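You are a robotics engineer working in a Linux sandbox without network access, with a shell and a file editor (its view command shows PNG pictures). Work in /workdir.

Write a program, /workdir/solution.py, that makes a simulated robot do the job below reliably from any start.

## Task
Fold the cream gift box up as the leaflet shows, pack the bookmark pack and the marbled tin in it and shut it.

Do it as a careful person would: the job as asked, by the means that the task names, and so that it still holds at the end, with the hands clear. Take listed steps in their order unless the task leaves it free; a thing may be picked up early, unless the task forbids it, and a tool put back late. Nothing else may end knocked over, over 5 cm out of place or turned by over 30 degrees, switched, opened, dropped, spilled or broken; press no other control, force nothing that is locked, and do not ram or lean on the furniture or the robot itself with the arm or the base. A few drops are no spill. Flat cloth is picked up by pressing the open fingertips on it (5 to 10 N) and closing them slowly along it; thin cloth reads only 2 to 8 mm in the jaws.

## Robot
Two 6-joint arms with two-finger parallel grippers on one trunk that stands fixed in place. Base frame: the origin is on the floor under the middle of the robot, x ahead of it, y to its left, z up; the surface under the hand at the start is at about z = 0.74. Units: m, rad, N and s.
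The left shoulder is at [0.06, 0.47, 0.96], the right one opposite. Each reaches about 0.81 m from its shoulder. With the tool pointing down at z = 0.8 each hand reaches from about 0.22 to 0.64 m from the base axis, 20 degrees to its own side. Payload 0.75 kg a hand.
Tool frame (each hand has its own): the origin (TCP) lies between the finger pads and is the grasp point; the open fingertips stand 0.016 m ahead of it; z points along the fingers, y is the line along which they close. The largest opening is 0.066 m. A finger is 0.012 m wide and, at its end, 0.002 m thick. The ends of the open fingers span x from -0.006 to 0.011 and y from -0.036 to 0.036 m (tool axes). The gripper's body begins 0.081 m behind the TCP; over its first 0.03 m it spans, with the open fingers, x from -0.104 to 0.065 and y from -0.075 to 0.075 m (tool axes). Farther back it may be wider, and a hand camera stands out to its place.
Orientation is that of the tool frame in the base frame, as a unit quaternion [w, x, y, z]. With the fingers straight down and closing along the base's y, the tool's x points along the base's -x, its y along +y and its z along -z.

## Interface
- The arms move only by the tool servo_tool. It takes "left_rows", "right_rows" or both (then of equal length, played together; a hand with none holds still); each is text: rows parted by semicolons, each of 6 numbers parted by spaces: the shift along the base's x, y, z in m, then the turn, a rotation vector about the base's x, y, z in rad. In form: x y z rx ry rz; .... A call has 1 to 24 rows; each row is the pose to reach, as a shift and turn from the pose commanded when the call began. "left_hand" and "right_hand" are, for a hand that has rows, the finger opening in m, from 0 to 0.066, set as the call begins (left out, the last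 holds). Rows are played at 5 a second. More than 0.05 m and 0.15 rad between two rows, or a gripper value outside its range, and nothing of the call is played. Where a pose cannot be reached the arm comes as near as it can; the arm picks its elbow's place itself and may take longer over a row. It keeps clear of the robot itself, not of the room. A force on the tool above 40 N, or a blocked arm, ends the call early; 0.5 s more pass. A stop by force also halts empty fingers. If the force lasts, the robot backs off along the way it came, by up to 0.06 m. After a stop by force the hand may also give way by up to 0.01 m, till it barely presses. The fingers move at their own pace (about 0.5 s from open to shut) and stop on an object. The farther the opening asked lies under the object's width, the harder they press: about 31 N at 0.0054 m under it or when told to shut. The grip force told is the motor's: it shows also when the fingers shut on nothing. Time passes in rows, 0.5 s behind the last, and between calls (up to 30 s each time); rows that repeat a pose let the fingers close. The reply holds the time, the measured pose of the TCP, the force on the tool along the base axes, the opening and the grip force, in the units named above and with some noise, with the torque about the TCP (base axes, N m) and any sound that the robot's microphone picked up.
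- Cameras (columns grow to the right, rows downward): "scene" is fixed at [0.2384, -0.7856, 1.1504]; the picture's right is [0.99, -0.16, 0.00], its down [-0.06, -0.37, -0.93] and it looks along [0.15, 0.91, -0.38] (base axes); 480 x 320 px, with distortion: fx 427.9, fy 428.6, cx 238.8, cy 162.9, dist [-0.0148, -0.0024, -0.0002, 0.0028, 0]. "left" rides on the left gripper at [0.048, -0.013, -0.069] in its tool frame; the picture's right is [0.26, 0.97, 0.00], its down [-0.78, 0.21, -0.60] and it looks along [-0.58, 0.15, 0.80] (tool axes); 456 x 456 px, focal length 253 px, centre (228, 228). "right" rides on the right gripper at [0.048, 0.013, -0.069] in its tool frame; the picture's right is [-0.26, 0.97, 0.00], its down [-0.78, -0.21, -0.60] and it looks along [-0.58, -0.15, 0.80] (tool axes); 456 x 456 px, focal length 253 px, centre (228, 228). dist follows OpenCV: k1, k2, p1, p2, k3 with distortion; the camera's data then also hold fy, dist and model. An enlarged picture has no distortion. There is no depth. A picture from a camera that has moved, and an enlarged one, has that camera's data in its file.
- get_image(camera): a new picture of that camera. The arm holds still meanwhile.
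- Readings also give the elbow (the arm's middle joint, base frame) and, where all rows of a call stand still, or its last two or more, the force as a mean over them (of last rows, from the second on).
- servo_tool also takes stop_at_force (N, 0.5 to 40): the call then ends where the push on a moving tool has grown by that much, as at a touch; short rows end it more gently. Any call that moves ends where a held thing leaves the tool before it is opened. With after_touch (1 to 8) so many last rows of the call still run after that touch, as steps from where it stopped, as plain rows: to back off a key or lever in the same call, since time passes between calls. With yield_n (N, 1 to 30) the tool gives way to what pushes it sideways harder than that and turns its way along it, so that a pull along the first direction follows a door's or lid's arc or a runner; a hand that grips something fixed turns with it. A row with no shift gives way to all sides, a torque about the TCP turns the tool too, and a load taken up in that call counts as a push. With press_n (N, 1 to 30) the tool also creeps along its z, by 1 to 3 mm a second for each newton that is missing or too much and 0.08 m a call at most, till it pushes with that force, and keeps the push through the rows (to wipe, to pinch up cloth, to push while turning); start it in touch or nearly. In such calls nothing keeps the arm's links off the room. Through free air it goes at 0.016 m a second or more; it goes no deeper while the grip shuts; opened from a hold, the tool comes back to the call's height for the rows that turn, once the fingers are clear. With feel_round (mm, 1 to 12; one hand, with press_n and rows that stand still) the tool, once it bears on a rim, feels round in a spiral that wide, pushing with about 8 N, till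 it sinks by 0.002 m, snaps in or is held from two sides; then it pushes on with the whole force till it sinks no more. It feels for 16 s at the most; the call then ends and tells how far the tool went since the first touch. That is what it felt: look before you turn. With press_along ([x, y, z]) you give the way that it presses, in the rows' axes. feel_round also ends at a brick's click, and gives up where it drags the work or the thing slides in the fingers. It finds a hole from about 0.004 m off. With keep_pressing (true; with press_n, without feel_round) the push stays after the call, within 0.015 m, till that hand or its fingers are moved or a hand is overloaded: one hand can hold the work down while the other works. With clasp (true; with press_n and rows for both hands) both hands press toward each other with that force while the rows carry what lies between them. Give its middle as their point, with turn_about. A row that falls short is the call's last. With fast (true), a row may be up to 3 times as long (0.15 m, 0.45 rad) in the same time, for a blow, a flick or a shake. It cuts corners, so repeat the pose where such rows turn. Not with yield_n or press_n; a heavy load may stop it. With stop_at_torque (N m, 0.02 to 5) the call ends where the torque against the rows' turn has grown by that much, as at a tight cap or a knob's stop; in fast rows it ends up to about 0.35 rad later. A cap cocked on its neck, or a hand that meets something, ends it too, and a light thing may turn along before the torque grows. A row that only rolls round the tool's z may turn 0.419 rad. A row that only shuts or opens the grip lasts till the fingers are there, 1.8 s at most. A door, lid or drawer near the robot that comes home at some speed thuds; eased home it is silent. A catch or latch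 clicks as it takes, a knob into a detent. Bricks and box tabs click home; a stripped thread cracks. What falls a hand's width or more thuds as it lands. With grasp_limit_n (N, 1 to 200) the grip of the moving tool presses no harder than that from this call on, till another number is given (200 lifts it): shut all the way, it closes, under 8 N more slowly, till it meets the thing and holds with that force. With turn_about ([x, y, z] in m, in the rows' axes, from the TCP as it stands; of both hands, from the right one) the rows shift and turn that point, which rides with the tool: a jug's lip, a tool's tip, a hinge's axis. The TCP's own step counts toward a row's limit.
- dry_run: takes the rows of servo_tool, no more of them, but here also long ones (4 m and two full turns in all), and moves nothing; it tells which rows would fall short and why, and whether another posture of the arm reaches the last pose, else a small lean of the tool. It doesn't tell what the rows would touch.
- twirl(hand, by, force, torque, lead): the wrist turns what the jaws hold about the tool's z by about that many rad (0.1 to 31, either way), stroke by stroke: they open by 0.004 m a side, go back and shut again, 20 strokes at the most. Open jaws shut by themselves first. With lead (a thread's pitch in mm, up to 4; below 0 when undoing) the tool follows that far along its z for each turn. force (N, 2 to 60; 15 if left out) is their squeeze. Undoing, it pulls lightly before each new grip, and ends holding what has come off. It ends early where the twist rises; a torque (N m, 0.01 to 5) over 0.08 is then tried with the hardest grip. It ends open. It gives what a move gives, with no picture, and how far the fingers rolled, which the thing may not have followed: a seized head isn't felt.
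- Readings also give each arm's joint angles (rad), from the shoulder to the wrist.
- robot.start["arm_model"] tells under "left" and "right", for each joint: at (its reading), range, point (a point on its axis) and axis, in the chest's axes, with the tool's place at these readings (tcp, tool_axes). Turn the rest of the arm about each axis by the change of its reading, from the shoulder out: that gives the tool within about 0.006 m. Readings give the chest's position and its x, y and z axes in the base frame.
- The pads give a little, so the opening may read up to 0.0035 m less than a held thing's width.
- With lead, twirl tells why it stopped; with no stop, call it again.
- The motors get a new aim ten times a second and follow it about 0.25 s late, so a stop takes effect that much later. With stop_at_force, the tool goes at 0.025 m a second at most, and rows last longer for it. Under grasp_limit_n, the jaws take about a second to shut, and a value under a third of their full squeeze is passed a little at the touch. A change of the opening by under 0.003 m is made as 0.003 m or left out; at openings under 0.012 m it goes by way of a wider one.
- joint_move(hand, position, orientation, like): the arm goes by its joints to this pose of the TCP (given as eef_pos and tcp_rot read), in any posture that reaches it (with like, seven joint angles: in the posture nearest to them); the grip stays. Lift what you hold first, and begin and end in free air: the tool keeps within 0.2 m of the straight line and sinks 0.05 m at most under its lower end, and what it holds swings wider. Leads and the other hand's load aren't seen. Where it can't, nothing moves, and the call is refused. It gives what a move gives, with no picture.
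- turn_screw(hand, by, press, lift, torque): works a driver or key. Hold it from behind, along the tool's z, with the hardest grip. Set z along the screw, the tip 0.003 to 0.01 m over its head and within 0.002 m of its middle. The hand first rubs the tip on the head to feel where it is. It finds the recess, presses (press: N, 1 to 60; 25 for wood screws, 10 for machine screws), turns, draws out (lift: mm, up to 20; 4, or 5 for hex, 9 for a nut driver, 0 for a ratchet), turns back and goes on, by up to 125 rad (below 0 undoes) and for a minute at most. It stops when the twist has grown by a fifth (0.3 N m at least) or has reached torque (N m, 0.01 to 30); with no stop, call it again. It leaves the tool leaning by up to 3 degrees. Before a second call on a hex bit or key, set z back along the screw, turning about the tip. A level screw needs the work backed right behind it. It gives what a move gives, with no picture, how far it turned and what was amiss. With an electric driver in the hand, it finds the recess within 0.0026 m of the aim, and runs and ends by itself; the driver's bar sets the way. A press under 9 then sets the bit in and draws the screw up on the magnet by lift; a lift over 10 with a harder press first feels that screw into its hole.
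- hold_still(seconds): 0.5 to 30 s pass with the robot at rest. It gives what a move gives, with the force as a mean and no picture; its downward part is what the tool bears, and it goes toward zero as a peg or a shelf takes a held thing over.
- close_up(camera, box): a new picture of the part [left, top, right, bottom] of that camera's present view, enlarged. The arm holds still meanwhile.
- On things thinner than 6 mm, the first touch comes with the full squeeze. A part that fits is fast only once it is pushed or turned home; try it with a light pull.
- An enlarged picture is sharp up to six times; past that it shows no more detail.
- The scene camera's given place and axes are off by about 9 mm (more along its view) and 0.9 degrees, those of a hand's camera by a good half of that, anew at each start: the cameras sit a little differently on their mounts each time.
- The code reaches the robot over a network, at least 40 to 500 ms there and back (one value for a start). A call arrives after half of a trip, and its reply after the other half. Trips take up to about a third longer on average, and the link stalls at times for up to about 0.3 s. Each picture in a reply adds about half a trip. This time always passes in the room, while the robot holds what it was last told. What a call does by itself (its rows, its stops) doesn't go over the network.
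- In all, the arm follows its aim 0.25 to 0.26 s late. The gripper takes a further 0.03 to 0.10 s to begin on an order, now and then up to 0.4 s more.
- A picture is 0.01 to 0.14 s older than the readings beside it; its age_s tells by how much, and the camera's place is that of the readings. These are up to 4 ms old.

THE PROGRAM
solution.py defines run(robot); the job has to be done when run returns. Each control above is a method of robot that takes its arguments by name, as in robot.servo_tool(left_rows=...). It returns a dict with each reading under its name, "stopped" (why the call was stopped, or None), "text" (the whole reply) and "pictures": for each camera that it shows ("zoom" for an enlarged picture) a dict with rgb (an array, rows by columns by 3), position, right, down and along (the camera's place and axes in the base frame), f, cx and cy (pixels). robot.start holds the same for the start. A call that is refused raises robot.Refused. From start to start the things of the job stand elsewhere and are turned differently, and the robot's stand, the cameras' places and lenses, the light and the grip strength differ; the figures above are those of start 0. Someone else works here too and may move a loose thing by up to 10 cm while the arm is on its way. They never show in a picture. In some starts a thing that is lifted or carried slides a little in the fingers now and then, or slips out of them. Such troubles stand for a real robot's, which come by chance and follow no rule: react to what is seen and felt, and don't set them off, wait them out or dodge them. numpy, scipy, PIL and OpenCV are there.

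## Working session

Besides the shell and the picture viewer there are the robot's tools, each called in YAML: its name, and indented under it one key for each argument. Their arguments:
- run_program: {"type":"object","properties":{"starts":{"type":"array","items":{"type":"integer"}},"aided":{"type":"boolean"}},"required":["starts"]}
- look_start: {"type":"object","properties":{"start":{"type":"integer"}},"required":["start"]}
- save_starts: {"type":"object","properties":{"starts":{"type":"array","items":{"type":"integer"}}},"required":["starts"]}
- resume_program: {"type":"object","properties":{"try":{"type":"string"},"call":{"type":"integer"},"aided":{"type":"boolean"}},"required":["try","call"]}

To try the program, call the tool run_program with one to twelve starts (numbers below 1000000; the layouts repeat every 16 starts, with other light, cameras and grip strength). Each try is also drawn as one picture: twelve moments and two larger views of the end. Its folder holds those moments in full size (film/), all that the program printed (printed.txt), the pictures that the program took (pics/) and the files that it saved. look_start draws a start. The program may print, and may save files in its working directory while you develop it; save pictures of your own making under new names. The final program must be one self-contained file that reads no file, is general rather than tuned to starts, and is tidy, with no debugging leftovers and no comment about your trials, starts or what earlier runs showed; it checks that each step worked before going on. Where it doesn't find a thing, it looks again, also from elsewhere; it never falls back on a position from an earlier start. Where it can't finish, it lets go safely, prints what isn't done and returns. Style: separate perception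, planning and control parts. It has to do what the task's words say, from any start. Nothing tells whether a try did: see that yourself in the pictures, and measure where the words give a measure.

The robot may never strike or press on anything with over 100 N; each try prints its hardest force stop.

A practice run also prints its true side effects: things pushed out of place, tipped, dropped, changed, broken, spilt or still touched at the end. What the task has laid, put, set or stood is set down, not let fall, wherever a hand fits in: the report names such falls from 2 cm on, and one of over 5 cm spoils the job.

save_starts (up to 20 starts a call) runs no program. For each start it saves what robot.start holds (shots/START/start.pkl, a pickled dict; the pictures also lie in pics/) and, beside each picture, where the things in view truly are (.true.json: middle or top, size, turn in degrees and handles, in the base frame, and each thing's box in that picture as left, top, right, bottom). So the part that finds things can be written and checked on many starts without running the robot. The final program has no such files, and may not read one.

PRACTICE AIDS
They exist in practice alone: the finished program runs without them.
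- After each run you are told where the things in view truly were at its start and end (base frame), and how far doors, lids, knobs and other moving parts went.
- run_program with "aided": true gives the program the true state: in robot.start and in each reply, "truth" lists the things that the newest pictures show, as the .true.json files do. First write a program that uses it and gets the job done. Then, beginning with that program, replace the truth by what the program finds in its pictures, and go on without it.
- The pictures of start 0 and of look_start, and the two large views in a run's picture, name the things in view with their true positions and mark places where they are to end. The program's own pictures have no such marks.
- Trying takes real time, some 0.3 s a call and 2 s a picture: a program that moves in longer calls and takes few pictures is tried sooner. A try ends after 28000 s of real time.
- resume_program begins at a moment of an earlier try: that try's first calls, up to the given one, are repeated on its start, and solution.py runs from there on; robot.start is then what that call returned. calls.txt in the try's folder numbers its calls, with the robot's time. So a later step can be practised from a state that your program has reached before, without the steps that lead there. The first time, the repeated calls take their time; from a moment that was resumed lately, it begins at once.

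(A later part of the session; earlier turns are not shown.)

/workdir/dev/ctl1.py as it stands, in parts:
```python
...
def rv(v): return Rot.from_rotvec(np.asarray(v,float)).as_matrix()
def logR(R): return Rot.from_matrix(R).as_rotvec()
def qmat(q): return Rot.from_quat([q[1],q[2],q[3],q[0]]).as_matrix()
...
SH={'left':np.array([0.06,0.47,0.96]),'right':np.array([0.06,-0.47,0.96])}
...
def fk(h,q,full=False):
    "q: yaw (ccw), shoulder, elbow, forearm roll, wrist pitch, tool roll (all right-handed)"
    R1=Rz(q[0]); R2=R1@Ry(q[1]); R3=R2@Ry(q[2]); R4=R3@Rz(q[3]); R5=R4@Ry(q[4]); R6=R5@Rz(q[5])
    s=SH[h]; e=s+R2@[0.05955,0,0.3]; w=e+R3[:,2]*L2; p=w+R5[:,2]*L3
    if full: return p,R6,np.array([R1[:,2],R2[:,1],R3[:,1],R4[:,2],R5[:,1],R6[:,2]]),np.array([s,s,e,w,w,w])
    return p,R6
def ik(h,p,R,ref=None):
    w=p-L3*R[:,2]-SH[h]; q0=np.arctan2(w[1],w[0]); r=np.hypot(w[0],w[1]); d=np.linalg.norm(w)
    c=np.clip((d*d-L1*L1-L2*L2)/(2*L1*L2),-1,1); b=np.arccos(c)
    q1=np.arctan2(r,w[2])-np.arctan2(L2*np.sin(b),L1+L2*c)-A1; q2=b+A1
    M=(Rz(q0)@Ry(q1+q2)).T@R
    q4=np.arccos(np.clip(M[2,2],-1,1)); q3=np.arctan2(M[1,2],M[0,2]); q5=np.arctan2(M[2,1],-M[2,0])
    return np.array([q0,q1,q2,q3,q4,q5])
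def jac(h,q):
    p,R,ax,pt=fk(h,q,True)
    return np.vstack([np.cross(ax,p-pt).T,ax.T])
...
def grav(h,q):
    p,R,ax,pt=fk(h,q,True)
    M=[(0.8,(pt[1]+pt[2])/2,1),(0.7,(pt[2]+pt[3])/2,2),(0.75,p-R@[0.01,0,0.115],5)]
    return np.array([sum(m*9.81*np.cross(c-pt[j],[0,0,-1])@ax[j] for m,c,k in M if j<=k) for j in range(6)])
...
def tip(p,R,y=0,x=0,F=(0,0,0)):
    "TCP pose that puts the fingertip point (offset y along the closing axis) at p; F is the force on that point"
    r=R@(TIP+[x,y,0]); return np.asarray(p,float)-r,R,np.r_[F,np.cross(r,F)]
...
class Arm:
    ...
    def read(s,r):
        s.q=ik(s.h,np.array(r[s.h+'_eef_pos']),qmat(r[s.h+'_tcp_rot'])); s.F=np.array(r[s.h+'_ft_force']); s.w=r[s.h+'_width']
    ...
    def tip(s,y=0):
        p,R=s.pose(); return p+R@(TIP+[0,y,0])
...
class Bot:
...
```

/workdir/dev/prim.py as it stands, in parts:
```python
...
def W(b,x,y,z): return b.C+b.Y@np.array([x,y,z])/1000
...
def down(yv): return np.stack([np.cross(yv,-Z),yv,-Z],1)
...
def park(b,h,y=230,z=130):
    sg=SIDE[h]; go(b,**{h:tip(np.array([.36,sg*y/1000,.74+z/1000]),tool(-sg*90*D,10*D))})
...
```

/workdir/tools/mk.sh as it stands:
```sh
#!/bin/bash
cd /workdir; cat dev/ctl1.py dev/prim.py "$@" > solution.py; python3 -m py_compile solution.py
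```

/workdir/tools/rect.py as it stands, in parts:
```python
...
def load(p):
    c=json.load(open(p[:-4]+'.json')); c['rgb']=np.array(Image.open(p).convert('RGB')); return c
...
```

View /workdir/runs/056_start12/film.png

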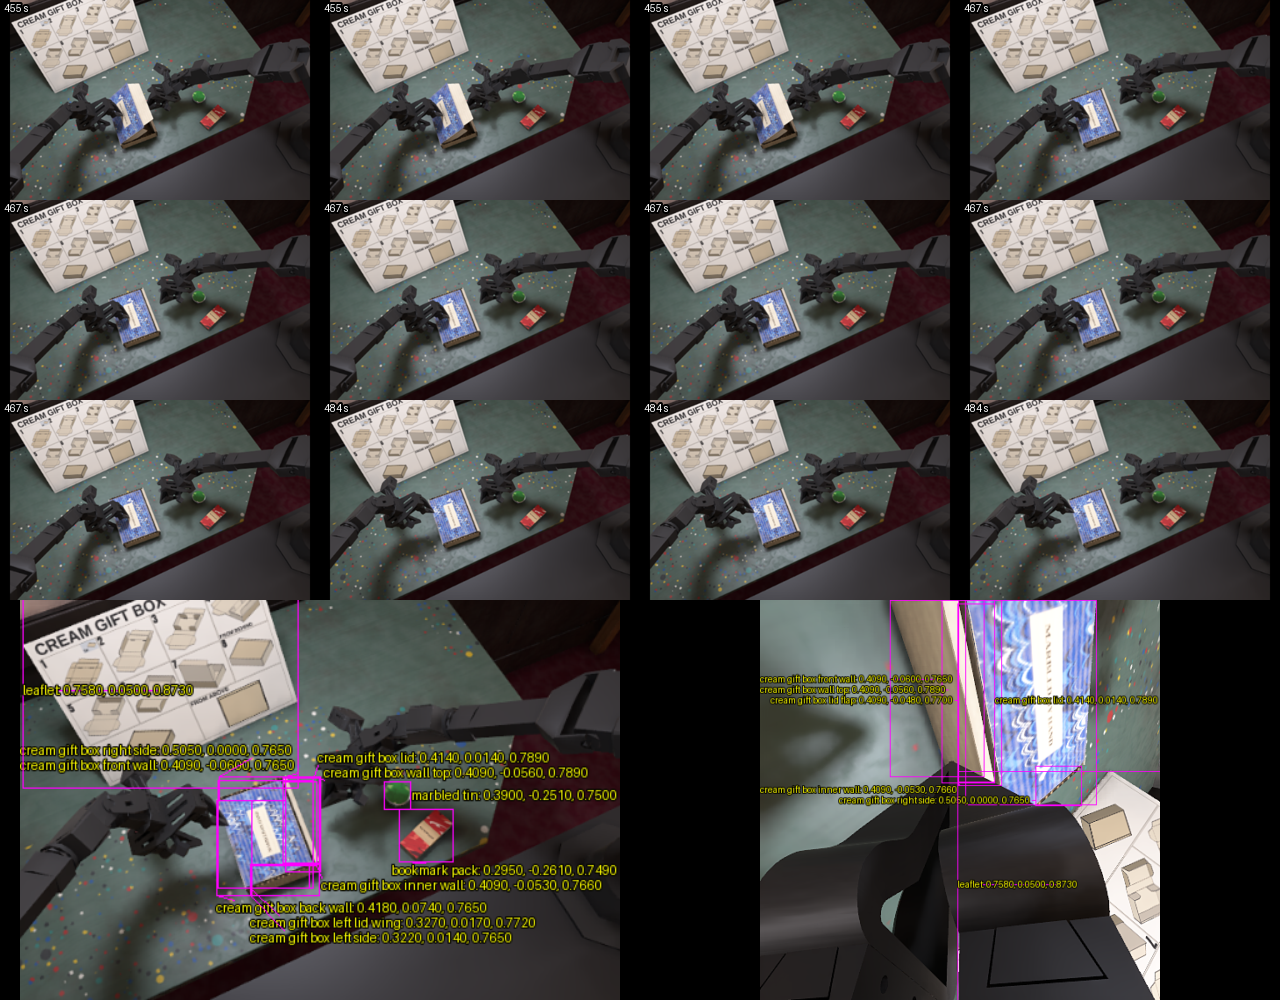

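```bash
cd /workdir
cat tools/mont.py tools/rect.py tmp/top16.py; ls shots/0 shots/0/pics; cat dev/base0.py | head -60
```

```text
import sys
from PIL import Image, ImageDraw
def mont(paths,out,cols=4,scale=1.0,labels=None):
    ims=[Image.open(p).convert('RGB') if isinstance(p,str) else Image.fromarray(p) for p in paths]
    ims=[i.resize((int(i.width*scale),int(i.height*scale)),Image.LANCZOS) for i in ims]
    w=max(i.width for i in ims);h=max(i.height for i in ims)
    rows=(len(ims)+cols-1)//cols
    M=Image.new('RGB',(w*cols,h*rows))
    d=ImageDraw.Draw(M)
    for k,i in enumerate(ims):
        M.paste(i,((k%cols)*w,(k//cols)*h))
        t=labels[k] if labels else (paths[k][-24:] if isinstance(paths[k],str) else str(k))
        d.text(((k%cols)*w+3,(k//cols)*h+3),t,fill=(255,255,0))
    M.save(out)
if __name__=='__main__':
    mont(sys.argv[4:],sys.argv[1],int(sys.argv[2]),float(sys.argv[3]))
import json,numpy as np,cv2
from PIL import Image
def load(p):
    c=json.load(open(p[:-4]+'.json')); c['rgb']=np.array(Image.open(p).convert('RGB')); return c
def proj(c,P):
    d=P-np.array(c['position'])
    x=d@np.array(c['right']);y=d@np.array(c['down']);z=d@np.array(c['along'])
    return np.stack([c['cx']+c['f']*x/z,c['cy']+c.get('fy',c['f'])*y/z],-1)
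def rect(c,ctr,yaw,xr=(-160,160),yr=(-190,300),s=3,z=0.743):
    xs=np.arange(xr[0],xr[1],1/s);ys=np.arange(yr[1],yr[0],-1/s)
    X,Y=np.meshgrid(xs/1000,ys/1000);y=np.radians(yaw)
    P=np.stack([ctr[0]+X*np.cos(y)-Y*np.sin(y),ctr[1]+X*np.sin(y)+Y*np.cos(y),X*0+z],-1)
    uv=proj(c,P).astype(np.float32)
    return cv2.remap(c['rgb'],uv[...,0],uv[...,1],cv2.INTER_CUBIC)
import sys; sys.path.insert(0,'tools')
from rect import *; from mont import mont
ims=[]
for s in range(16):
    xs=np.arange(0.95,0.0,-0.0025); ys=np.arange(0.65,-0.5,-0.0025)
    Y,X=np.meshgrid(ys,xs); P=np.stack([X,Y,X*0+.74],-1); out=None
    for cam in ('scene','right','left'):
        c=load(f'shots/{s}/pics/000_{cam}.png'); uv=proj(c,P).astype('f4')
        im=cv2.remap((255*(c['rgb']/255)**.6).astype('u1'),uv[...,0],uv[...,1],cv2.INTER_LINEAR)
        if out is None: out=im
        else:
            m=(uv[...,0]>0)&(uv[...,0]<455)&(uv[...,1]>0)&(uv[...,1]<250)&((P-c['position'])@c['along']>0); out[m]=im[m]
    for x in np.arange(.1,.9,.1):
        for y in np.arange(-.4,.61,.1): cv2.circle(out,(int((.65-y)/.0025),int((.95-x)/.0025)),2 if abs(y)>.01 else 3,(0,255,255),-1)
    ims.append(out)
mont(ims,'tmp/m.png',4,0.9)
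shots/0:
pics
start.pkl

shots/0/pics:
000_left.json
000_left.png
000_left.true.json
000_right.json
000_right.png
000_right.true.json
000_scene.json
000_scene.png
000_scene.true.json
import numpy as np, pickle, cv2
from scipy.spatial.transform import Rotation as Rot
np.set_printoptions(precision=4, suppress=True, linewidth=200)
def rv(v): return Rot.from_rotvec(np.asarray(v,float)).as_matrix()
def logR(R): return Rot.from_matrix(R).as_rotvec()
def qmat(q): return Rot.from_quat([q[1],q[2],q[3],q[0]]).as_matrix()
def Rz(a): return rv([0,0,a])
def Ry(a): return rv([0,a,0])
def Rx(a): return rv([a,0,0])
D=np.pi/180
DOWN=np.diag([-1.,1,-1])
SH={'left':np.array([0.06,0.47,0.96]),'right':np.array([0.06,-0.47,0.96])}
def tool(az,tilt,roll=0):
    "fingers point down, leaning towards azimuth az by tilt; roll 0: tool x opposite to az"
    return Rz(az)@Ry(-tilt)@DOWN@Rz(roll)
class Bot:
    def __init__(s,robot):
        s.r=robot; s.last=robot.start; s.log=[]
        s.cmd={h:s.pose(h) for h in ('left','right')}
    def pose(s,h): return np.array(s.last[h+'_eef_pos']),qmat(s.last[h+'_tcp_rot'])
    def call(s,name,**k):
        r=getattr(s.r,name)(**k)
        if 'left_eef_pos' in r: s.last=r
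        s.log.append((name,k,{a:b for a,b in r.items()},{h:(p.copy(),R.copy()) for h,(p,R) in s.cmd.items()}))
        return r
    def save(s): pickle.dump((dict(s.r.start),s.log),open('log.pkl','wb'))
    def move(s,step=0.04,astep=0.14,hands={},hold=0,**k):
        goals={h:k.pop(h) for h in ('left','right') if h in k}
        goals={h:(g if isinstance(g,list) else [g]) for h,g in goals.items()}
        n=max(len(g) for g in goals.values())
        path={h:[] for h in goals}; cur={h:s.cmd[h] for h in goals}
        for i in range(n):
            nx={h:g[min(i,len(g)-1)] for h,g in goals.items()}
            m=max(max(int(np.ceil(np.linalg.norm(nx[h][0]-cur[h][0])/step)),int(np.ceil(np.linalg.norm(logR(nx[h][1]@cur[h][1].T))/astep)),1) for h in goals)
            for h in goals:
                w=logR(nx[h][1]@cur[h][1].T)
                for j in range(1,m+1): path[h].append((cur[h][0]+(nx[h][0]-cur[h][0])*j/m,rv(w*j/m)@cur[h][1]))
            cur=nx
        for h in goals: path[h]+= [path[h][-1]]*hold
        N=len(next(iter(path.values())))
        for a in range(0,N,24):
            kw=dict(k)
            for h in goals:
                p0,R0=s.cmd[h]
                kw[h+'_rows']=';'.join(' '.join('%.5f'%v for v in np.r_[p-p0,logR(R@R0.T)]) for p,R in path[h][a:a+24])
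                if h in hands: kw[h+'_hand']=hands[h]
            for h in goals: s.cmd[h]=path[h][a:a+24][-1]
            r=s.call('servo_tool',**kw)
            if r['stopped']:
                print('STOP',r['stopped'])
                for h in goals: s.cmd[h]=s.pose(h)
                break
        return r
    def err(s,h):
        p,R=s.pose(h); return (p-s.cmd[h][0])*1000,logR(R@s.cmd[h][1].T)/D
    def truth(s):
        return {t['name'].replace('cream gift box','').strip() or 'box':t for t in s.last['truth']}
    def angles(s):
        T=s.truth()
        return ' '.join('%s=%g'%(''.join(w[0] for w in n.split()) if n!='lid flap' else 'flap',t['now']) for n,t in sorted(T.items()) if 'now' in t and abs(t['now'])>0.5)+(' box %s %s tilt %s'%(T['box']['centre'],T['box']['yaw'],T['box']['tilt']) if 'box' in T else '')
```

```bash
cd /workdir && python3 tmp/top16.py && python3 - <<'EOF'
import json
for s in range(16):
    T={}
    for c in ('scene','left','right'):
        d=json.load(open(f'shots/{s}/pics/000_{c}.true.json'))
        d=d if isinstance(d,list) else d.get('things',d)
        for t in d: T[t['name']]=t
    f=lambda n:(T[n]['centre'][:2],T[n]['yaw']) if n in T else None
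    print(s,f('cream gift box'),'pack',f('bookmark pack'),'tin',f('marbled tin'),'leaf',f('leaflet'),[n for n in T if not n.startswith('cream') and n not in('bookmark pack','marbled tin','leaflet')])
print(T.get('leaflet'))
EOF
```

```text
0 ([0.37, 0.105], -176.0) pack ([0.539, -0.246], 161.0) tin ([0.386, -0.243], 3.0) leaf None []
1 ([0.377, 0.007], -35.0) pack ([0.484, -0.275], 56.0) tin ([0.303, -0.23], -14.0) leaf None []
2 ([0.523, 0.286], -48.0) pack ([0.488, 0.033], 137.0) tin ([0.349, 0.045], -93.0) leaf None []
3 ([0.452, 0.147], -165.0) pack ([0.258, -0.233], -144.0) tin ([0.582, -0.269], -146.0) leaf None []
4 ([0.434, 0.026], -26.0) pack ([0.569, -0.234], 89.0) tin ([0.411, -0.24], -14.0) leaf None []
5 ([0.522, 0.221], -16.0) pack ([0.48, -0.01], -91.0) tin ([0.35, 0.049], -18.0) leaf None []
6 ([0.478, 0.05], -28.0) pack ([0.583, -0.241], 134.0) tin ([0.423, -0.223], -40.0) leaf None []
7 ([0.532, 0.281], -23.0) pack ([0.537, -0.024], -117.0) tin ([0.352, 0.087], -172.0) leaf None []
8 ([0.39, -0.01], -25.0) pack ([0.311, -0.255], 165.0) tin ([0.498, -0.228], -101.0) leaf None []
9 ([0.414, 0.03], -13.0) pack ([0.54, -0.271], -121.0) tin ([0.328, -0.308], -54.0) leaf None []
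10 ([0.504, 0.131], 164.0) pack ([0.597, -0.312], -127.0) tin ([0.619, -0.211], 50.0) leaf None []
11 ([0.447, 0.014], -18.0) pack ([0.624, -0.247], -49.0) tin ([0.427, -0.264], 122.0) leaf None []
12 ([0.387, 0.029], 2.0) pack ([0.295, -0.261], -161.0) tin ([0.39, -0.251], 44.0) leaf None []
13 ([0.53, 0.281], -38.0) pack ([0.529, -0.024], 117.0) tin ([0.366, 0.04], -156.0) leaf None []
14 ([0.401, 0.061], 3.0) pack ([0.429, -0.28], 19.0) tin ([0.334, -0.26], -5.0) leaf None []
15 ([0.318, -0.036], -26.0) pack ([0.537, -0.243], -124.0) tin ([0.398, -0.278], -24.0) leaf None []
None
```

View /workdir/tmp/m.png

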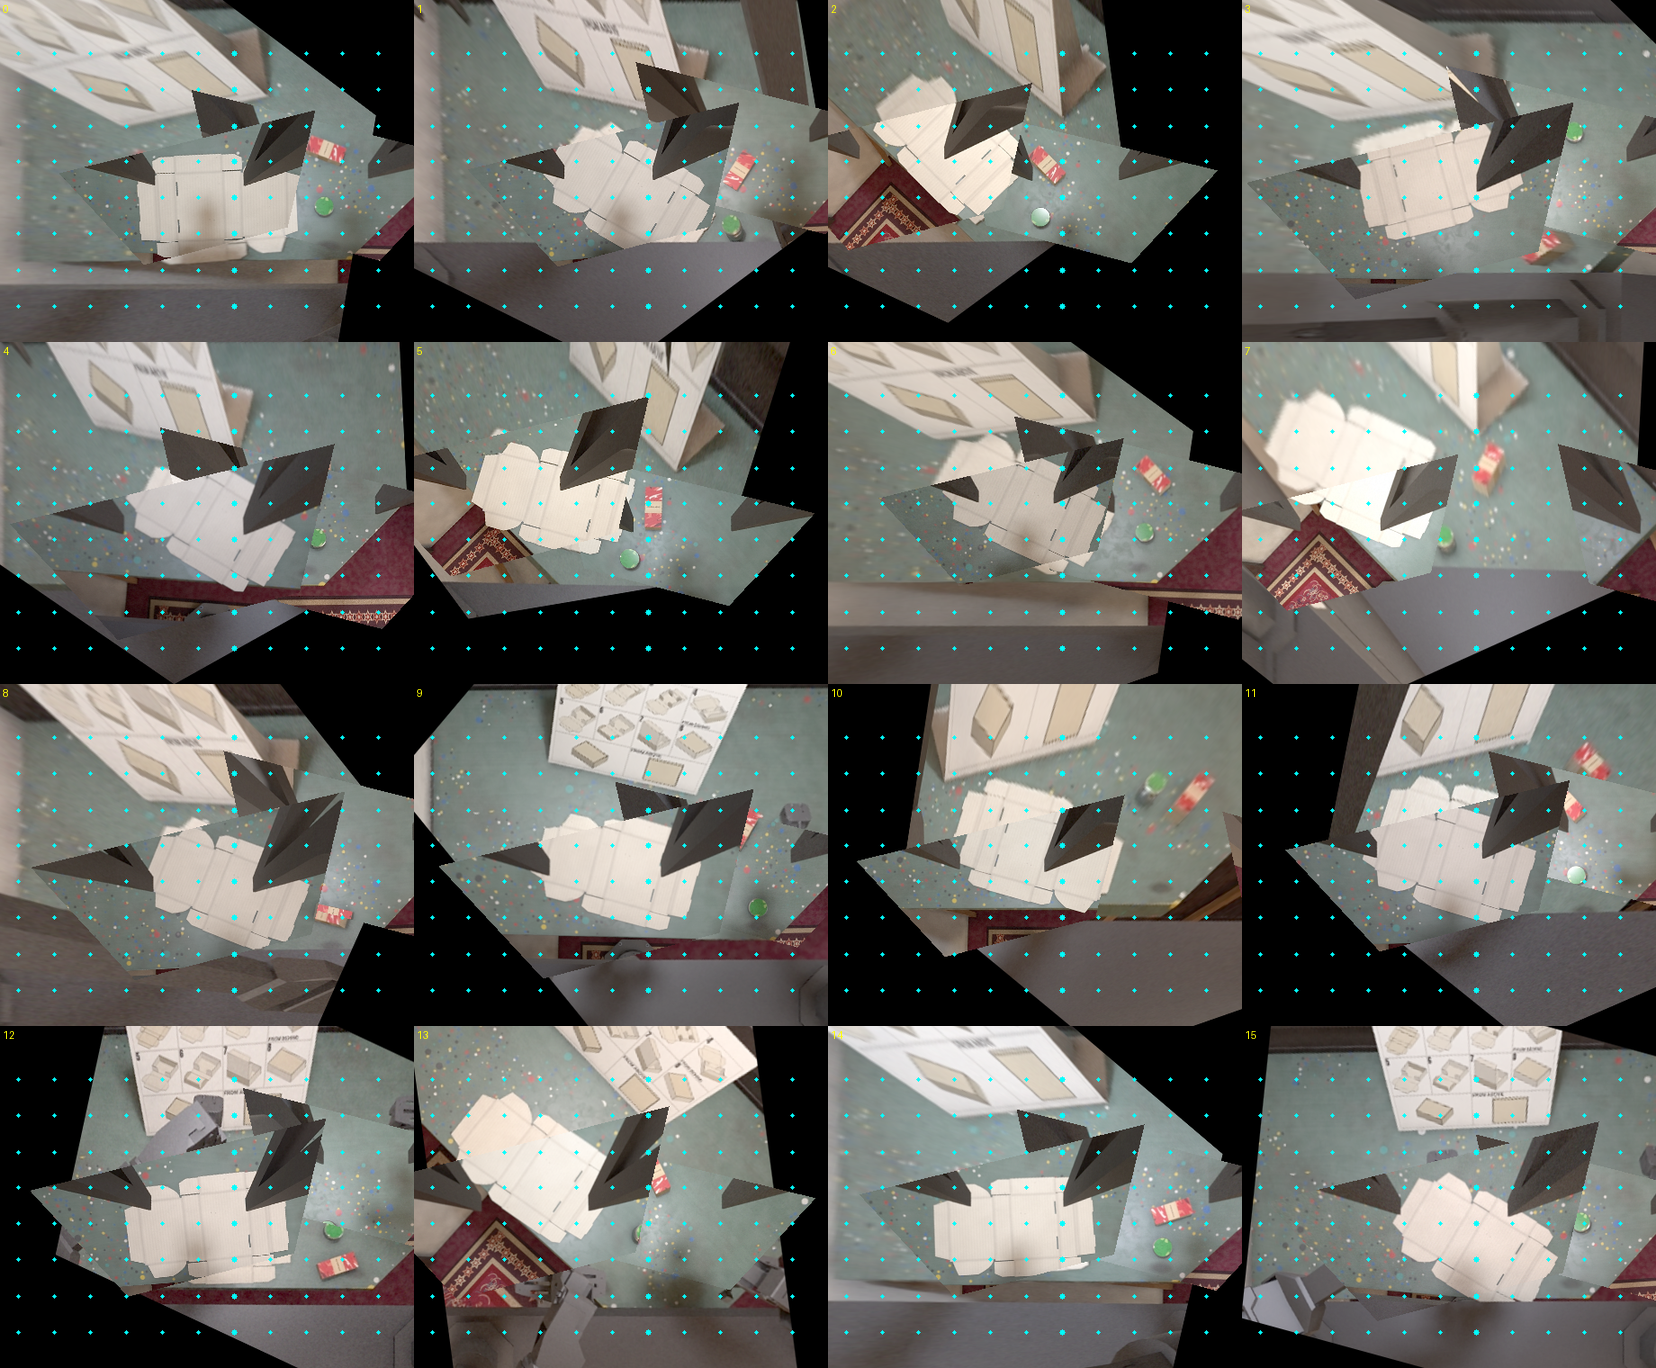

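```bash
cd /workdir && cat dev/e13.py; python3 - <<'EOF'
import json,pickle,numpy as np
np.set_printoptions(precision=3,suppress=True,linewidth=200)
for s in range(16):
    st=pickle.load(open(f'shots/{s}/start.pkl','rb'))
    d=json.load(open(f'shots/{s}/pics/000_scene.true.json')); d=d if isinstance(d,list) else d.get('things',d)
    T={t['name']:t for t in d}; c=st['pictures']['scene']
    print(s,T['cream gift box']['centre'][2],T['cream gift box']['size'],np.array(c['position']),np.array(c['along']),round(c['f']),np.array(st['left_eef_pos']),np.array(st['right_eef_pos']),st['chest position'] if 'chest position' in st else '')
print(st.keys()); print({k:v for k,v in c.items() if k!='rgb'})
exec(open('dev/ctl1.py').read())
S=pickle.load(open('runs/055_start12/states.pkl','rb'))
for n in (276,277,280,282,283,287,289):
    a=S[n][0]['right']; print(n,'cmd-q',(ik('right',*a['cmd'])-a['q'])*1e3,'qd-q',(a['qd']-a['q'])*1e3,a['sg'],a['F'])
print(a['th']*1e3)
EOF
```

```text
def run(robot):
    b=Bot(robot); setup12(b); b.call('get_image',camera='scene')
    try:
        frame(b); park(b,'right')
        drag(b,'left',(0,140),(0.385,0.09),0,lean_tool(b,'left',(1,0),(0,15)))
        fold(b,'left','right side',(91.5,15),(1,0),47.2,24)
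        fold(b,'left','left side',(-91.5,0),(-1,0),47.2,24)
        shot(b,'scene',W(b,0,0,30),0.15,'sides')
    finally: b.save()
    print(b.errs)
0 0.741 [0.183, 0.133, 0.003] [ 0.238 -0.786  1.15 ] [ 0.152  0.913 -0.378] 428 [0.346 0.067 0.977] [ 0.366 -0.2    1.009] [-0.0001, 0.0, 0.96]
1 0.741 [0.183, 0.133, 0.003] [-0.257 -0.514  1.234] [ 0.729  0.543 -0.417] 428 [0.347 0.056 0.996] [ 0.442 -0.288  1.012] [-0.0, 0.0001, 0.9601]
2 0.741 [0.183, 0.133, 0.003] [-0.136 -0.204  1.082] [ 0.774  0.569 -0.276] 420 [0.395 0.398 1.   ] [ 0.353 -0.003  0.982] [0.0002, 0.0001, 0.96]
3 0.741 [0.183, 0.133, 0.003] [ 0.127 -1.171  1.113] [ 0.257  0.946 -0.198] 428 [0.272 0.097 1.061] [ 0.394 -0.268  1.046] [-0.0001, 0.0001, 0.96]
4 0.741 [0.183, 0.133, 0.003] [-0.232 -0.391  1.269] [ 0.771  0.431 -0.469] 428 [0.276 0.087 1.059] [ 0.31  -0.168  1.07 ] [-0.0, -0.0, 0.9599]
5 0.741 [0.183, 0.133, 0.003] [-0.222  0.08   1.208] [ 0.894  0.15  -0.421] 428 [0.446 0.336 1.027] [ 0.35  -0.036  0.98 ] [-0.0001, -0.0, 0.9601]
6 0.741 [0.183, 0.133, 0.003] [ 0.296 -0.796  1.162] [ 0.136  0.924 -0.356] 428 [0.402 0.109 0.965] [ 0.339 -0.243  1.074] [-0.0001, 0.0001, 0.9601]
7 0.741 [0.183, 0.133, 0.003] [-0.506 -0.265  1.354] [ 0.837  0.377 -0.396] 428 [0.336 0.345 0.978] [ 0.305 -0.573  1.032] [0.0002, 0.0, 0.9601]
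8 0.741 [0.183, 0.133, 0.003] [ 0.01  -0.745  1.212] [ 0.37   0.827 -0.422] 420 [0.284 0.047 1.051] [ 0.39  -0.322  1.047] [0.0, 0.0001, 0.9599]
9 0.741 [0.183, 0.133, 0.003] [0.147 0.277 2.051] [ 0.214 -0.263 -0.941] 428 [0.282 0.062 1.047] [ 0.357 -0.216  0.998] [0.0, 0.0001, 0.9599]
10 0.741 [0.183, 0.133, 0.003] [-0.208  0.464  1.157] [ 0.729 -0.603 -0.324] 375 [0.327 0.133 0.992] [ 0.311 -0.729  0.959] [-0.0001, -0.0001, 0.9598]
11 0.741 [0.183, 0.133, 0.003] [-0.2    0.455  1.214] [ 0.715 -0.574 -0.4  ] 419 [0.347 0.064 1.01 ] [ 0.466 -0.324  0.978] [-0.0, 0.0002, 0.9601]
12 0.741 [0.183, 0.133, 0.003] [0.038 0.06  1.71 ] [ 0.37  -0.173 -0.913] 426 [0.343 0.08  1.025] [ 0.471 -0.323  0.986] [-0.0002, -0.0, 0.9602]
13 0.741 [0.183, 0.133, 0.003] [0.516 0.398 1.749] [ 0.026 -0.203 -0.979] 360 [0.345 0.303 1.052] [ 0.35  -0.041  0.979] [0.0, -0.0, 0.96]
14 0.741 [0.183, 0.133, 0.003] [ 0.179 -0.805  1.162] [ 0.207  0.894 -0.397] 428 [0.34  0.093 1.012] [ 0.36  -0.211  1.029] [0.0, -0.0, 0.9602]
15 0.741 [0.183, 0.133, 0.003] [ 0.171 -0.026  1.701] [ 0.221 -0.06  -0.974] 328 [0.286 0.032 1.067] [ 0.324 -0.31   1.   ] [-0.0, -0.0, 0.9599]
dict_keys(['stopped', 'text', 'time', 'left_eef_pos', 'left_tcp_rot', 'left_ft_force', 'left_wrist_torque', 'left_width', 'left_finger_force', 'left_joint angles', 'left_elbow', 'right_eef_pos', 'right_tcp_rot', 'right_ft_force', 'right_wrist_torque', 'right_width', 'right_finger_force', 'right_joint angles', 'right_elbow', 'chest position', 'chest axes', 'pictures', 'arm_model'])
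{'position': array([ 0.171, -0.026,  1.701]), 'right': array([-0.264, -0.965,  0.   ]), 'down': array([-0.939,  0.257, -0.229]), 'along': array([ 0.221, -0.06 , -0.974]), 'f': 328.3, 'cx': 238.8, 'cy': 162.9, 'fy': 328.8, 'dist': array([-0.015, -0.002, -0.   ,  0.003,  0.   ]), 'model': 'radial', 'age_s': 0.089}
276 cmd-q [ 10.6706 -16.4009  -6.9517   5.9682  -4.0087  -6.6016] qd-q [-1.3814  0.4528  1.1372  4.4232  3.9001 -9.1937] [-1.  1. -1.  1. -1. -1.] [-7.7 -5.5  4. ]
277 cmd-q [ 12.2201   7.0971  12.968  -26.4329 -16.1387  -4.446 ] qd-q [-0.769  -0.2498  3.6382  0.1108  1.7537  0.6722] [-1.  1. -1.  1. -1. -1.] [-5.3 -4.4 18.3]
280 cmd-q [ 12.3892   4.9819  15.0975 -25.5524 -16.9838  -3.2492] qd-q [-0.5998 -2.365   5.7676  0.9914  0.9086  1.869 ] [-1.  1. -1.  1. -1. -1.] [-3.9 -1.8 17.9]
282 cmd-q [ 20.4068 -50.7702  -0.3203  -0.534  -10.0735   6.7869] qd-q [  2.4512 -16.9115   6.6702   2.8224  -0.707   -1.1439] [ 1. -1. -1. -1. -1.  1.] [ 5.1  1.9 -8.1]
283 cmd-q [ 15.5579 -16.7501 -14.926  -21.2077  -2.2314  18.3562] qd-q [ -2.171   -2.4435  -3.4233 -10.4723   6.9405   2.4797] [ 1.  1. -1. -1. -1.  1.] [-7.4 -5.   2.6]
287 cmd-q [ 21.0774 -15.3107   1.732   -3.7674  -3.915    4.9344] qd-q [ -8.9692   1.5681  -3.0136 -10.8228   5.0744  -0.9621] [-1.  1.  1.  1. -1. -1.] [ 1.2 -1.4  3.6]
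289 cmd-q [ 11.9815 -44.7356   7.9585  -1.8747   4.5516  -3.702 ] qd-q [ -1.4772 -11.5339  -1.4734   6.3663   0.2412  -8.6099] [-1. -1.  1. -1.  1. -1.] [ 8.3  6.5 -6.5]
[ -5.3511   5.0612   4.2515  -1.0923   3.2785 -11.2949   0.      -2.0245  -1.15    -6.3849 -18.8284  -2.1016   2.5      8.5696   8.5967   3.771    6.7437   4.6522]
```

```bash
cd /workdir && ls runs | tr '\n' ' '; cat > tmp/b1.py <<'EOF'
import sys,glob
exec(open('dev/ctl1.py').read())
def series(run):
    st,log=pickle.load(open(f'runs/{run}/log.pkl','rb')); out={h:[] for h in SH}
    cmd={h:(np.array(st[h+'_eef_pos']),qmat(st[h+'_tcp_rot'])) for h in SH}; seg={h:0 for h in SH}
    for l in log:
        name,k,r=l[:3]
        if 'left_eef_pos' not in r: continue
        for h in SH:
            p,R=np.array(r[h+'_eef_pos']),qmat(r[h+'_tcp_rot'])
            if name=='servo_tool' and h+'_rows' in k:
                v=np.array(k[h+'_rows'].split(';')[-1].split(),float); cmd[h]=(cmd[h][0]+v[:3],rv(v[3:])@cmd[h][1])
            if r['stopped'] or any('out of reach' in x and x.startswith(h) for x in r['text'].split('\n')): cmd[h]=(p,R); seg[h]+=1
            out[h].append((seg[h],cmd[h],ik(h,p,R),np.r_[r[h+'_ft_force'],r[h+'_wrist_torque']],h+'_rows' in k,k.get('fast',False)))
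    return out
for run in sys.argv[1:]:
  S=series(run)
  for h in SH:
    d=[x for x in S[h] if x[0]==0 and not x[5]]
    if len(d)<12: continue
    A=[];y=[]
    for _,c,q,w,m,f in d:
        J=jac(h,q); Ji=np.linalg.inv(J)
        if abs(q[4])<.3: continue
        A.append(np.c_[Ji[:,:3],Ji[:,3:]@fk(h,q)[1],np.diag(grav(h,q)),np.diag(J.T@w)]); y.append(ik(h,*c)-q)
    A=np.array(A);y=np.array(y); W=np.array([1,1,1,.4,.5,.2])
    Am=(A*W[None,:,None]).reshape(-1,18); x=np.linalg.solve(Am.T@Am+1e-7*np.eye(18),Am.T@(y*W).ravel()); r=y-A@x
    print(run,h,len(y),'off',np.round(x[:6]*1e3,1),'sag',np.round(x[6:12]*1e3,1),'KP',np.round(-1/x[12:]),'rms',np.round(r.std(0)*1e3,1))
EOF
python3 tmp/b1.py 036_start12 038_start12 042_start12 044_start12 015_start12 015_start2 015_start10 015_start15 2>&1 | tail -20
```

```text
002_start13 003_start12 004_start12 005_start14 006_start12 007_start12 008_start12 009_start12 010_start12 011_start12 012_start12 013_start12 014_start12 015_start10 015_start12 015_start15 015_start2 016_start12 017_start12 018_start12 019_start12 020_start12 021_start12 022_start12 023_start12 024_start12 025_start12 026_start12 027_start12 028_start12 029_start12 030_start12 031_start12 032_start12 033_start12 034_start12 035_start12 036_start12 037_start12 038_start12 039_start12 040_start12 041_start12 042_start12 043_start12 044_start12 045_start12 046_start12 047_start12 048_start12 049_start12 050_start12 051_start12 052_start12 053_start12 054_start12 055_start12 056_start12 036_start12 left 23 off [  0.3  -0.1  -8.4 -16.   12.4  -1.4] sag [   0.    -1.1   -1.6   18.9  -27.3 -115.2] KP [  103.   340.   391.   277. -1178.    25.] rms [5.1 5.6 5.5 4.7 4.7 6.2]
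036_start12 right 26 off [ 149.6  143.    23.9  178.1 -290.6   93.1] sag [   0.   -75.1  219.7 1707.2  523.1  207.6] KP [2042. 2352. 1059. -238. -320.  -30.] rms [0.3 0.2 0.8 0.9 0.8 0.9]
038_start12 left 55 off [ -2.5   3.3 -16.5  15.3  31.2   6.7] sag [   0.    -2.9   -1.1   20.3   30.5 -120.9] KP [  85.  250.  474.   73. 4056.   15.] rms [4.4 9.5 4.7 5.3 4.7 8.4]
038_start12 right 55 off [ -0.7  -0.   -6.5 -14.7   8.3   2. ] sag [ 0.  -3.7  1.7 -0.2 -5.6 87.7] KP [207. 215. 495.  56. 650.  22.] rms [2.4 6.2 3.2 3.  3.8 3.3]
```

```bash
cd /workdir && cat > tmp/b2.py <<'EOF'
exec(open('tmp/b1.py').read().split('for run in sys')[0])
S=series(sys.argv[1]); h=sys.argv[2]
for sg,c,q,w,m,f in S[h][:34]:
    J=jac(h,q); print(sg,int(m),int(f),'e',np.round((ik(h,*c)-q)*1e3,1),'tau',np.round(J.T@w,2),'g',np.round(grav(h,q),2)[1:5])
EOF
python3 tmp/b2.py 036_start12 left
```

```text
0 0 1 e [ 0.   0.6 -1.   0.   0.4  0. ] tau [-0.33 -0.04  0.08 -0.15 -0.02  0.02] g [ 6.64  3.26 -0.06  0.03]
0 0 0 e [-0.1  1.  -2.  -0.   1.  -0.1] tau [ 0.12  0.18 -0.14 -0.03 -0.31  0.02] g [ 6.64  3.26 -0.06  0.03]
0 1 1 e [ -8.9  14.    8.   15.3 -37.3 -13.5] tau [-0.18 -1.67 -1.37 -0.09 -0.16  0.04] g [5.72 2.75 0.13 0.13]
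0 1 0 e [ -9.6  15.4   4.4  18.3 -35.2 -13.5] tau [ 0.19 -1.94 -1.84 -0.05 -0.36  0.06] g [5.8  2.62 0.13 0.12]
0 1 0 e [-13.8  26.1   5.3  35.7 -39.1 -39.5] tau [ 0.29 -5.7  -2.82 -0.03 -0.26  0.06] g [6.05 2.24 0.11 0.1 ]
0 1 0 e [ 18.3  21.8  16.6  21.3 -39.9 -10.3] tau [-1.11 -5.39 -5.54 -0.84 -1.34 -0.01] g [5.61 2.05 0.11 0.06]
0 1 0 e [-10.1 -13.2   0.7  21.5 -37.8 -22.8] tau [-0.18  2.06  0.9  -0.01 -0.26 -0.04] g [5.29 2.5  0.14 0.08]
0 1 1 e [ -6.2   5.4  -8.5  25.3 -20.4 -15.3] tau [-0.2   2.07  3.53 -0.11  2.75  0.01] g [8.47 3.22 0.05 0.04]
0 1 0 e [ -6.6  11.6  -5.2  25.5 -20.9 -12.8] tau [-0.2  -1.74 -1.07 -0.11 -0.08  0.05] g [8.49 3.19 0.05 0.04]
0 1 0 e [ -5.1  38.2   1.1  22.2 -27.1  -0.8] tau [  0.04 -12.68  -7.06   0.25  -0.87  -0.17] g [8.51 3.15 0.05 0.04]
0 1 0 e [-10.3  31.9  14.5  23.7 -23.8 -15.8] tau [ 0.56 -9.21 -4.29 -0.06  0.41  0.05] g [8.5  3.15 0.05 0.04]
0 1 0 e [-11.3  35.3   8.8  44.3  -3.1 -59.8] tau [-0.49 -7.49 -4.31  0.81 -0.44  0.02] g [ 7.48  2.81 -0.16  0.11]
0 1 0 e [ -6.8  -2.5   3.4  15.6 -18.9  -7.3] tau [-0.41  0.99  3.36 -0.09  2.93 -0.01] g [8.33 3.22 0.03 0.06]
0 1 1 e [ -8.8 -42.5  36.1  26.1 -45.5 -18.5] tau [ 0.39 -1.25 -4.62  0.23 -3.99  0.01] g [8.32 3.21 0.04 0.06]
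0 1 0 e [ -9.1   1.7  13.6  22.  -30.7 -18.9] tau [ 0.72 -2.44 -1.66  0.21 -0.3  -0.01] g [8.32 3.17 0.04 0.06]
0 1 0 e [ -9.1  36.4   3.4  27.6 -20.4 -20.1] tau [ 0.35 -9.54 -4.95 -0.23  0.14 -0.04] g [8.33 3.1  0.04 0.06]
0 1 0 e [-14.1  31.8  12.3  29.  -28.3 -28.7] tau [  0.37 -10.28  -5.31  -0.21   0.06  -0.  ] g [8.31 3.09 0.04 0.06]
0 1 0 e [-12.2  46.2   9.9  33.9  20.6 -58.3] tau [-0.33 -8.33 -7.36  1.74 -0.93 -0.04] g [ 7.18  2.61 -0.21 -0.05]
0 1 0 e [ -6.3   5.6  -8.7  16.1 -15.2 -11.2] tau [ 0.18  1.8   4.05  0.07  3.03 -0.02] g [8.25 3.21 0.03 0.06]
0 1 1 e [ -8.7 -31.   15.4  22.5 -27.7 -21.6] tau [-0.34 -1.27 -4.55  0.02 -3.63  0.04] g [8.12 3.19 0.04 0.06]
0 1 0 e [ -9.1   8.8   3.6  24.3 -22.5 -18.1] tau [-0.25 -1.65 -1.13  0.04 -0.12  0.05] g [8.13 3.15 0.04 0.07]
0 1 0 e [ -9.2  37.6   1.6  29.4 -19.2 -21.4] tau [ 0.44 -9.74 -5.25 -0.1  -0.11 -0.  ] g [8.18 3.04 0.04 0.06]
0 1 0 e [ -8.2  35.5   5.9  30.9 -27.  -21.3] tau [ 0.24 -9.78 -3.86 -0.25  1.08  0.08] g [8.15 3.03 0.04 0.06]
0 1 0 e [ -0.8  45.    1.   19.5  25.1 -32.2] tau [-1.13 -7.45 -5.87  1.39 -0.45 -0.11] g [ 6.98  2.42 -0.22 -0.16]
0 1 0 e [-14.3  48.   -1.1  10.4  15.7 -43.3] tau [ 0.66 -7.6  -4.37  1.58  1.2   0.13] g [ 6.94  2.36 -0.22 -0.19]
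0 0 0 e [-14.8  48.6  -2.1  10.3  17.8 -42.7] tau [ 0.57 -7.54 -4.43  1.54  1.09  0.11] g [ 6.94  2.36 -0.22 -0.19]
0 1 0 e [ -8.7   5.3  -6.4  17.8 -18.2 -11.1] tau [0.02 1.63 3.86 0.   2.72 0.01] g [8.02 3.15 0.03 0.06]
0 1 1 e [ -7.5  -6.6   0.9  35.5 -21.4 -36.1] tau [-0.23  0.6  -2.59  0.02 -1.75  0.01] g [ 6.23  2.59 -0.01  0.09]
0 1 0 e [-10.   22.5  -7.8  29.7 -16.  -32.8] tau [ 0.1  -1.47 -1.13 -0.   -0.07 -0.05] g [ 6.29  2.46 -0.01  0.09]
1 1 0 e [0. 0. 0. 0. 0. 0.] tau [ 0.61 -1.48 -0.76  0.15  0.17 -0.02] g [ 6.33  2.4  -0.01  0.09]
2 1 0 e [0. 0. 0. 0. 0. 0.] tau [ 0.27 -1.05 -0.41  0.05  0.25 -0.03] g [ 6.33  2.39 -0.01  0.09]
2 1 0 e [ 2.5 19.9  2.3 13.4  6.3 -1.6] tau [-0.37 -5.07 -1.38 -0.6   1.24  0.06] g [ 7.18  2.4   0.22 -0.21]
3 1 0 e [0. 0. 0. 0. 0. 0.] tau [-0.51  0.89  2.1   0.22  1.25 -0.04] g [ 7.17  2.4   0.23 -0.22]
3 1 1 e [ -5.7 -23.9   0.8 -12.5  18.5  -3. ] tau [-0.35  0.29 -3.05 -0.12 -1.87 -0.05] g [ 6.2   2.54 -0.01  0.1 ]
```

```bash
cd /workdir && python3 tools/mont.py tmp/m.png 4 0.8 $(for s in 0 2 4 6 7 9 10 11; do echo shots/$s/pics/000_left.png shots/$s/pics/000_right.png; done); python3 - <<'EOF'
import pickle
for s in (0,7,10):
    st=pickle.load(open(f'/workdir/shots/{s}/start.pkl','rb'))
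    print({k:v for k,v in st['pictures']['left'].items() if k!='rgb'})
print(st['arm_model']['left']['range'],st['arm_model']['right']['range'])
EOF
```

```text
{'position': array([0.2985, 0.0534, 1.0466]), 'right': array([-0.2514,  0.9677,  0.0149]), 'down': array([0.7813, 0.1939, 0.5933]), 'along': array([ 0.5713,  0.1607, -0.8049]), 'f': 252.7, 'cx': 228.0, 'cy': 228.0, 'age_s': 0.024}
{'position': array([0.2889, 0.3322, 1.0479]), 'right': array([-0.2555,  0.9668,  0.0067]), 'down': array([0.7816, 0.2026, 0.59  ]), 'along': array([ 0.5691,  0.1559, -0.8073]), 'f': 252.7, 'cx': 228.0, 'cy': 228.0, 'age_s': 0.037}
{'position': array([0.2797, 0.12  , 1.0611]), 'right': array([-0.2503,  0.9681,  0.0127]), 'down': array([0.7816, 0.1942, 0.5928]), 'along': array([ 0.5714,  0.1584, -0.8053]), 'f': 252.7, 'cx': 228.0, 'cy': 228.0, 'age_s': 0.025}
[[-3.05433, 3.05433], [-1.81514, 1.22173], [0.0, 0.0], [0.03491, 3.10669], [-3.05433, 3.05433], [-1.8326, 2.19911], [-3.05433, 3.05433]] [[-3.05433, 3.05433], [-1.81514, 1.22173], [0.0, 0.0], [0.03491, 3.10669], [-3.05433, 3.05433], [-1.8326, 2.19911], [-3.05433, 3.05433]]
```

View /workdir/tmp/m.png

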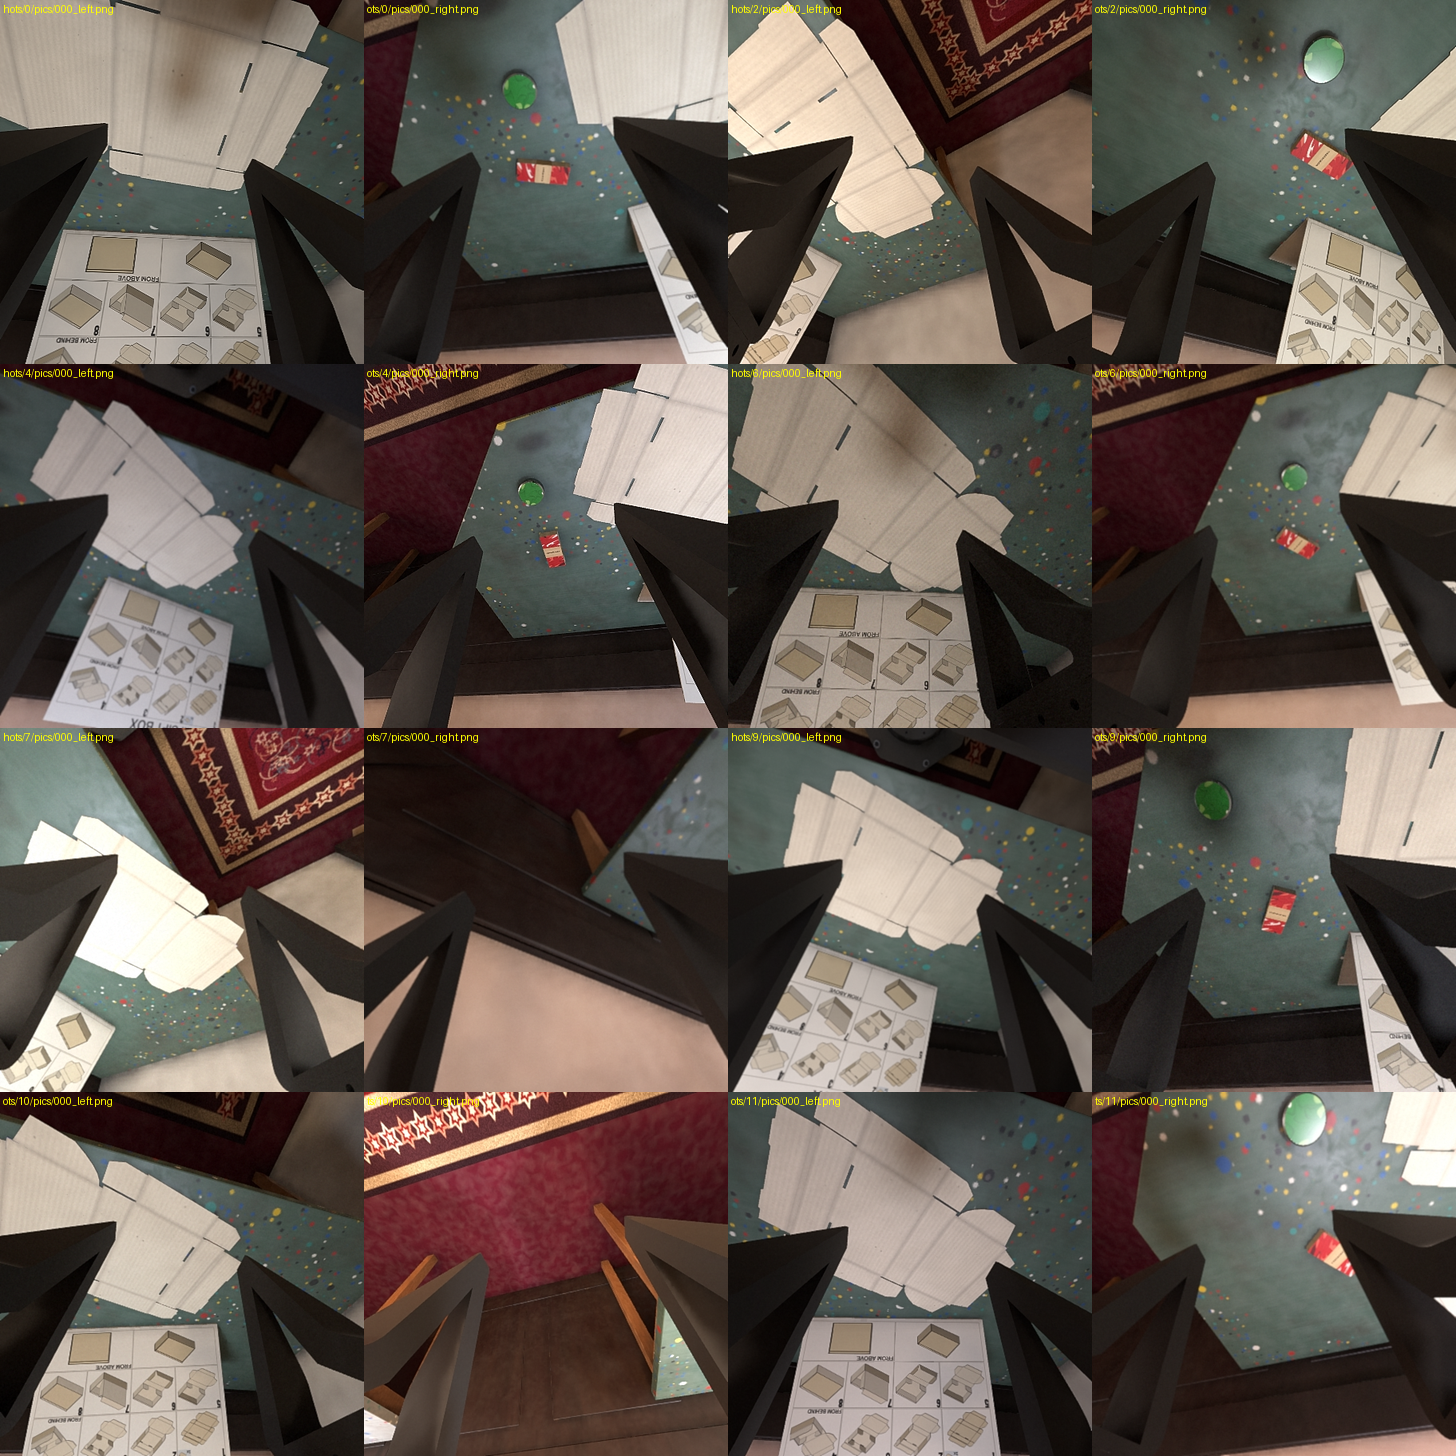

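```bash
cd /workdir && cat > dev/e29.py <<'EOF'
import re
def run(robot):
    b=Bot(robot); park(b,'right'); h='left'; first=True
    for y in (0.0,0.1,0.22):
      for nm,yv,ln in (('y=+x',(1,0),0),('y=-x',(-1,0),0),('y=+y',(0,1),0),('y=+x lean-x20',(1,0),20),('y=+y lean-x20',(0,1),20),('y=+y lean-x35',(0,1),35)):
        for z in (0.745,0.83):
            R=rv([0,-ln*D,0])@down(np.array([yv[0],yv[1],0.])); p0,R0=b.a[h].cmd; rows=[]
            xs=np.arange(.40,.165,-.01)
            for x in xs:
                p=tip([x,y,z],R)[0]; rows.append(' '.join('%.4f'%v for v in np.r_[p-p0,logR(R@R0.T)]))
            try: t=robot.dry_run(left_rows=';'.join(rows))['text']
            except Exception as e: t=str(e)
            if first: print(t); first=False
            print(y,nm,z,t[:150].replace('\n',' | '))
EOF
tools/mk.sh dev/e29.py
```

```text
(no output)
```

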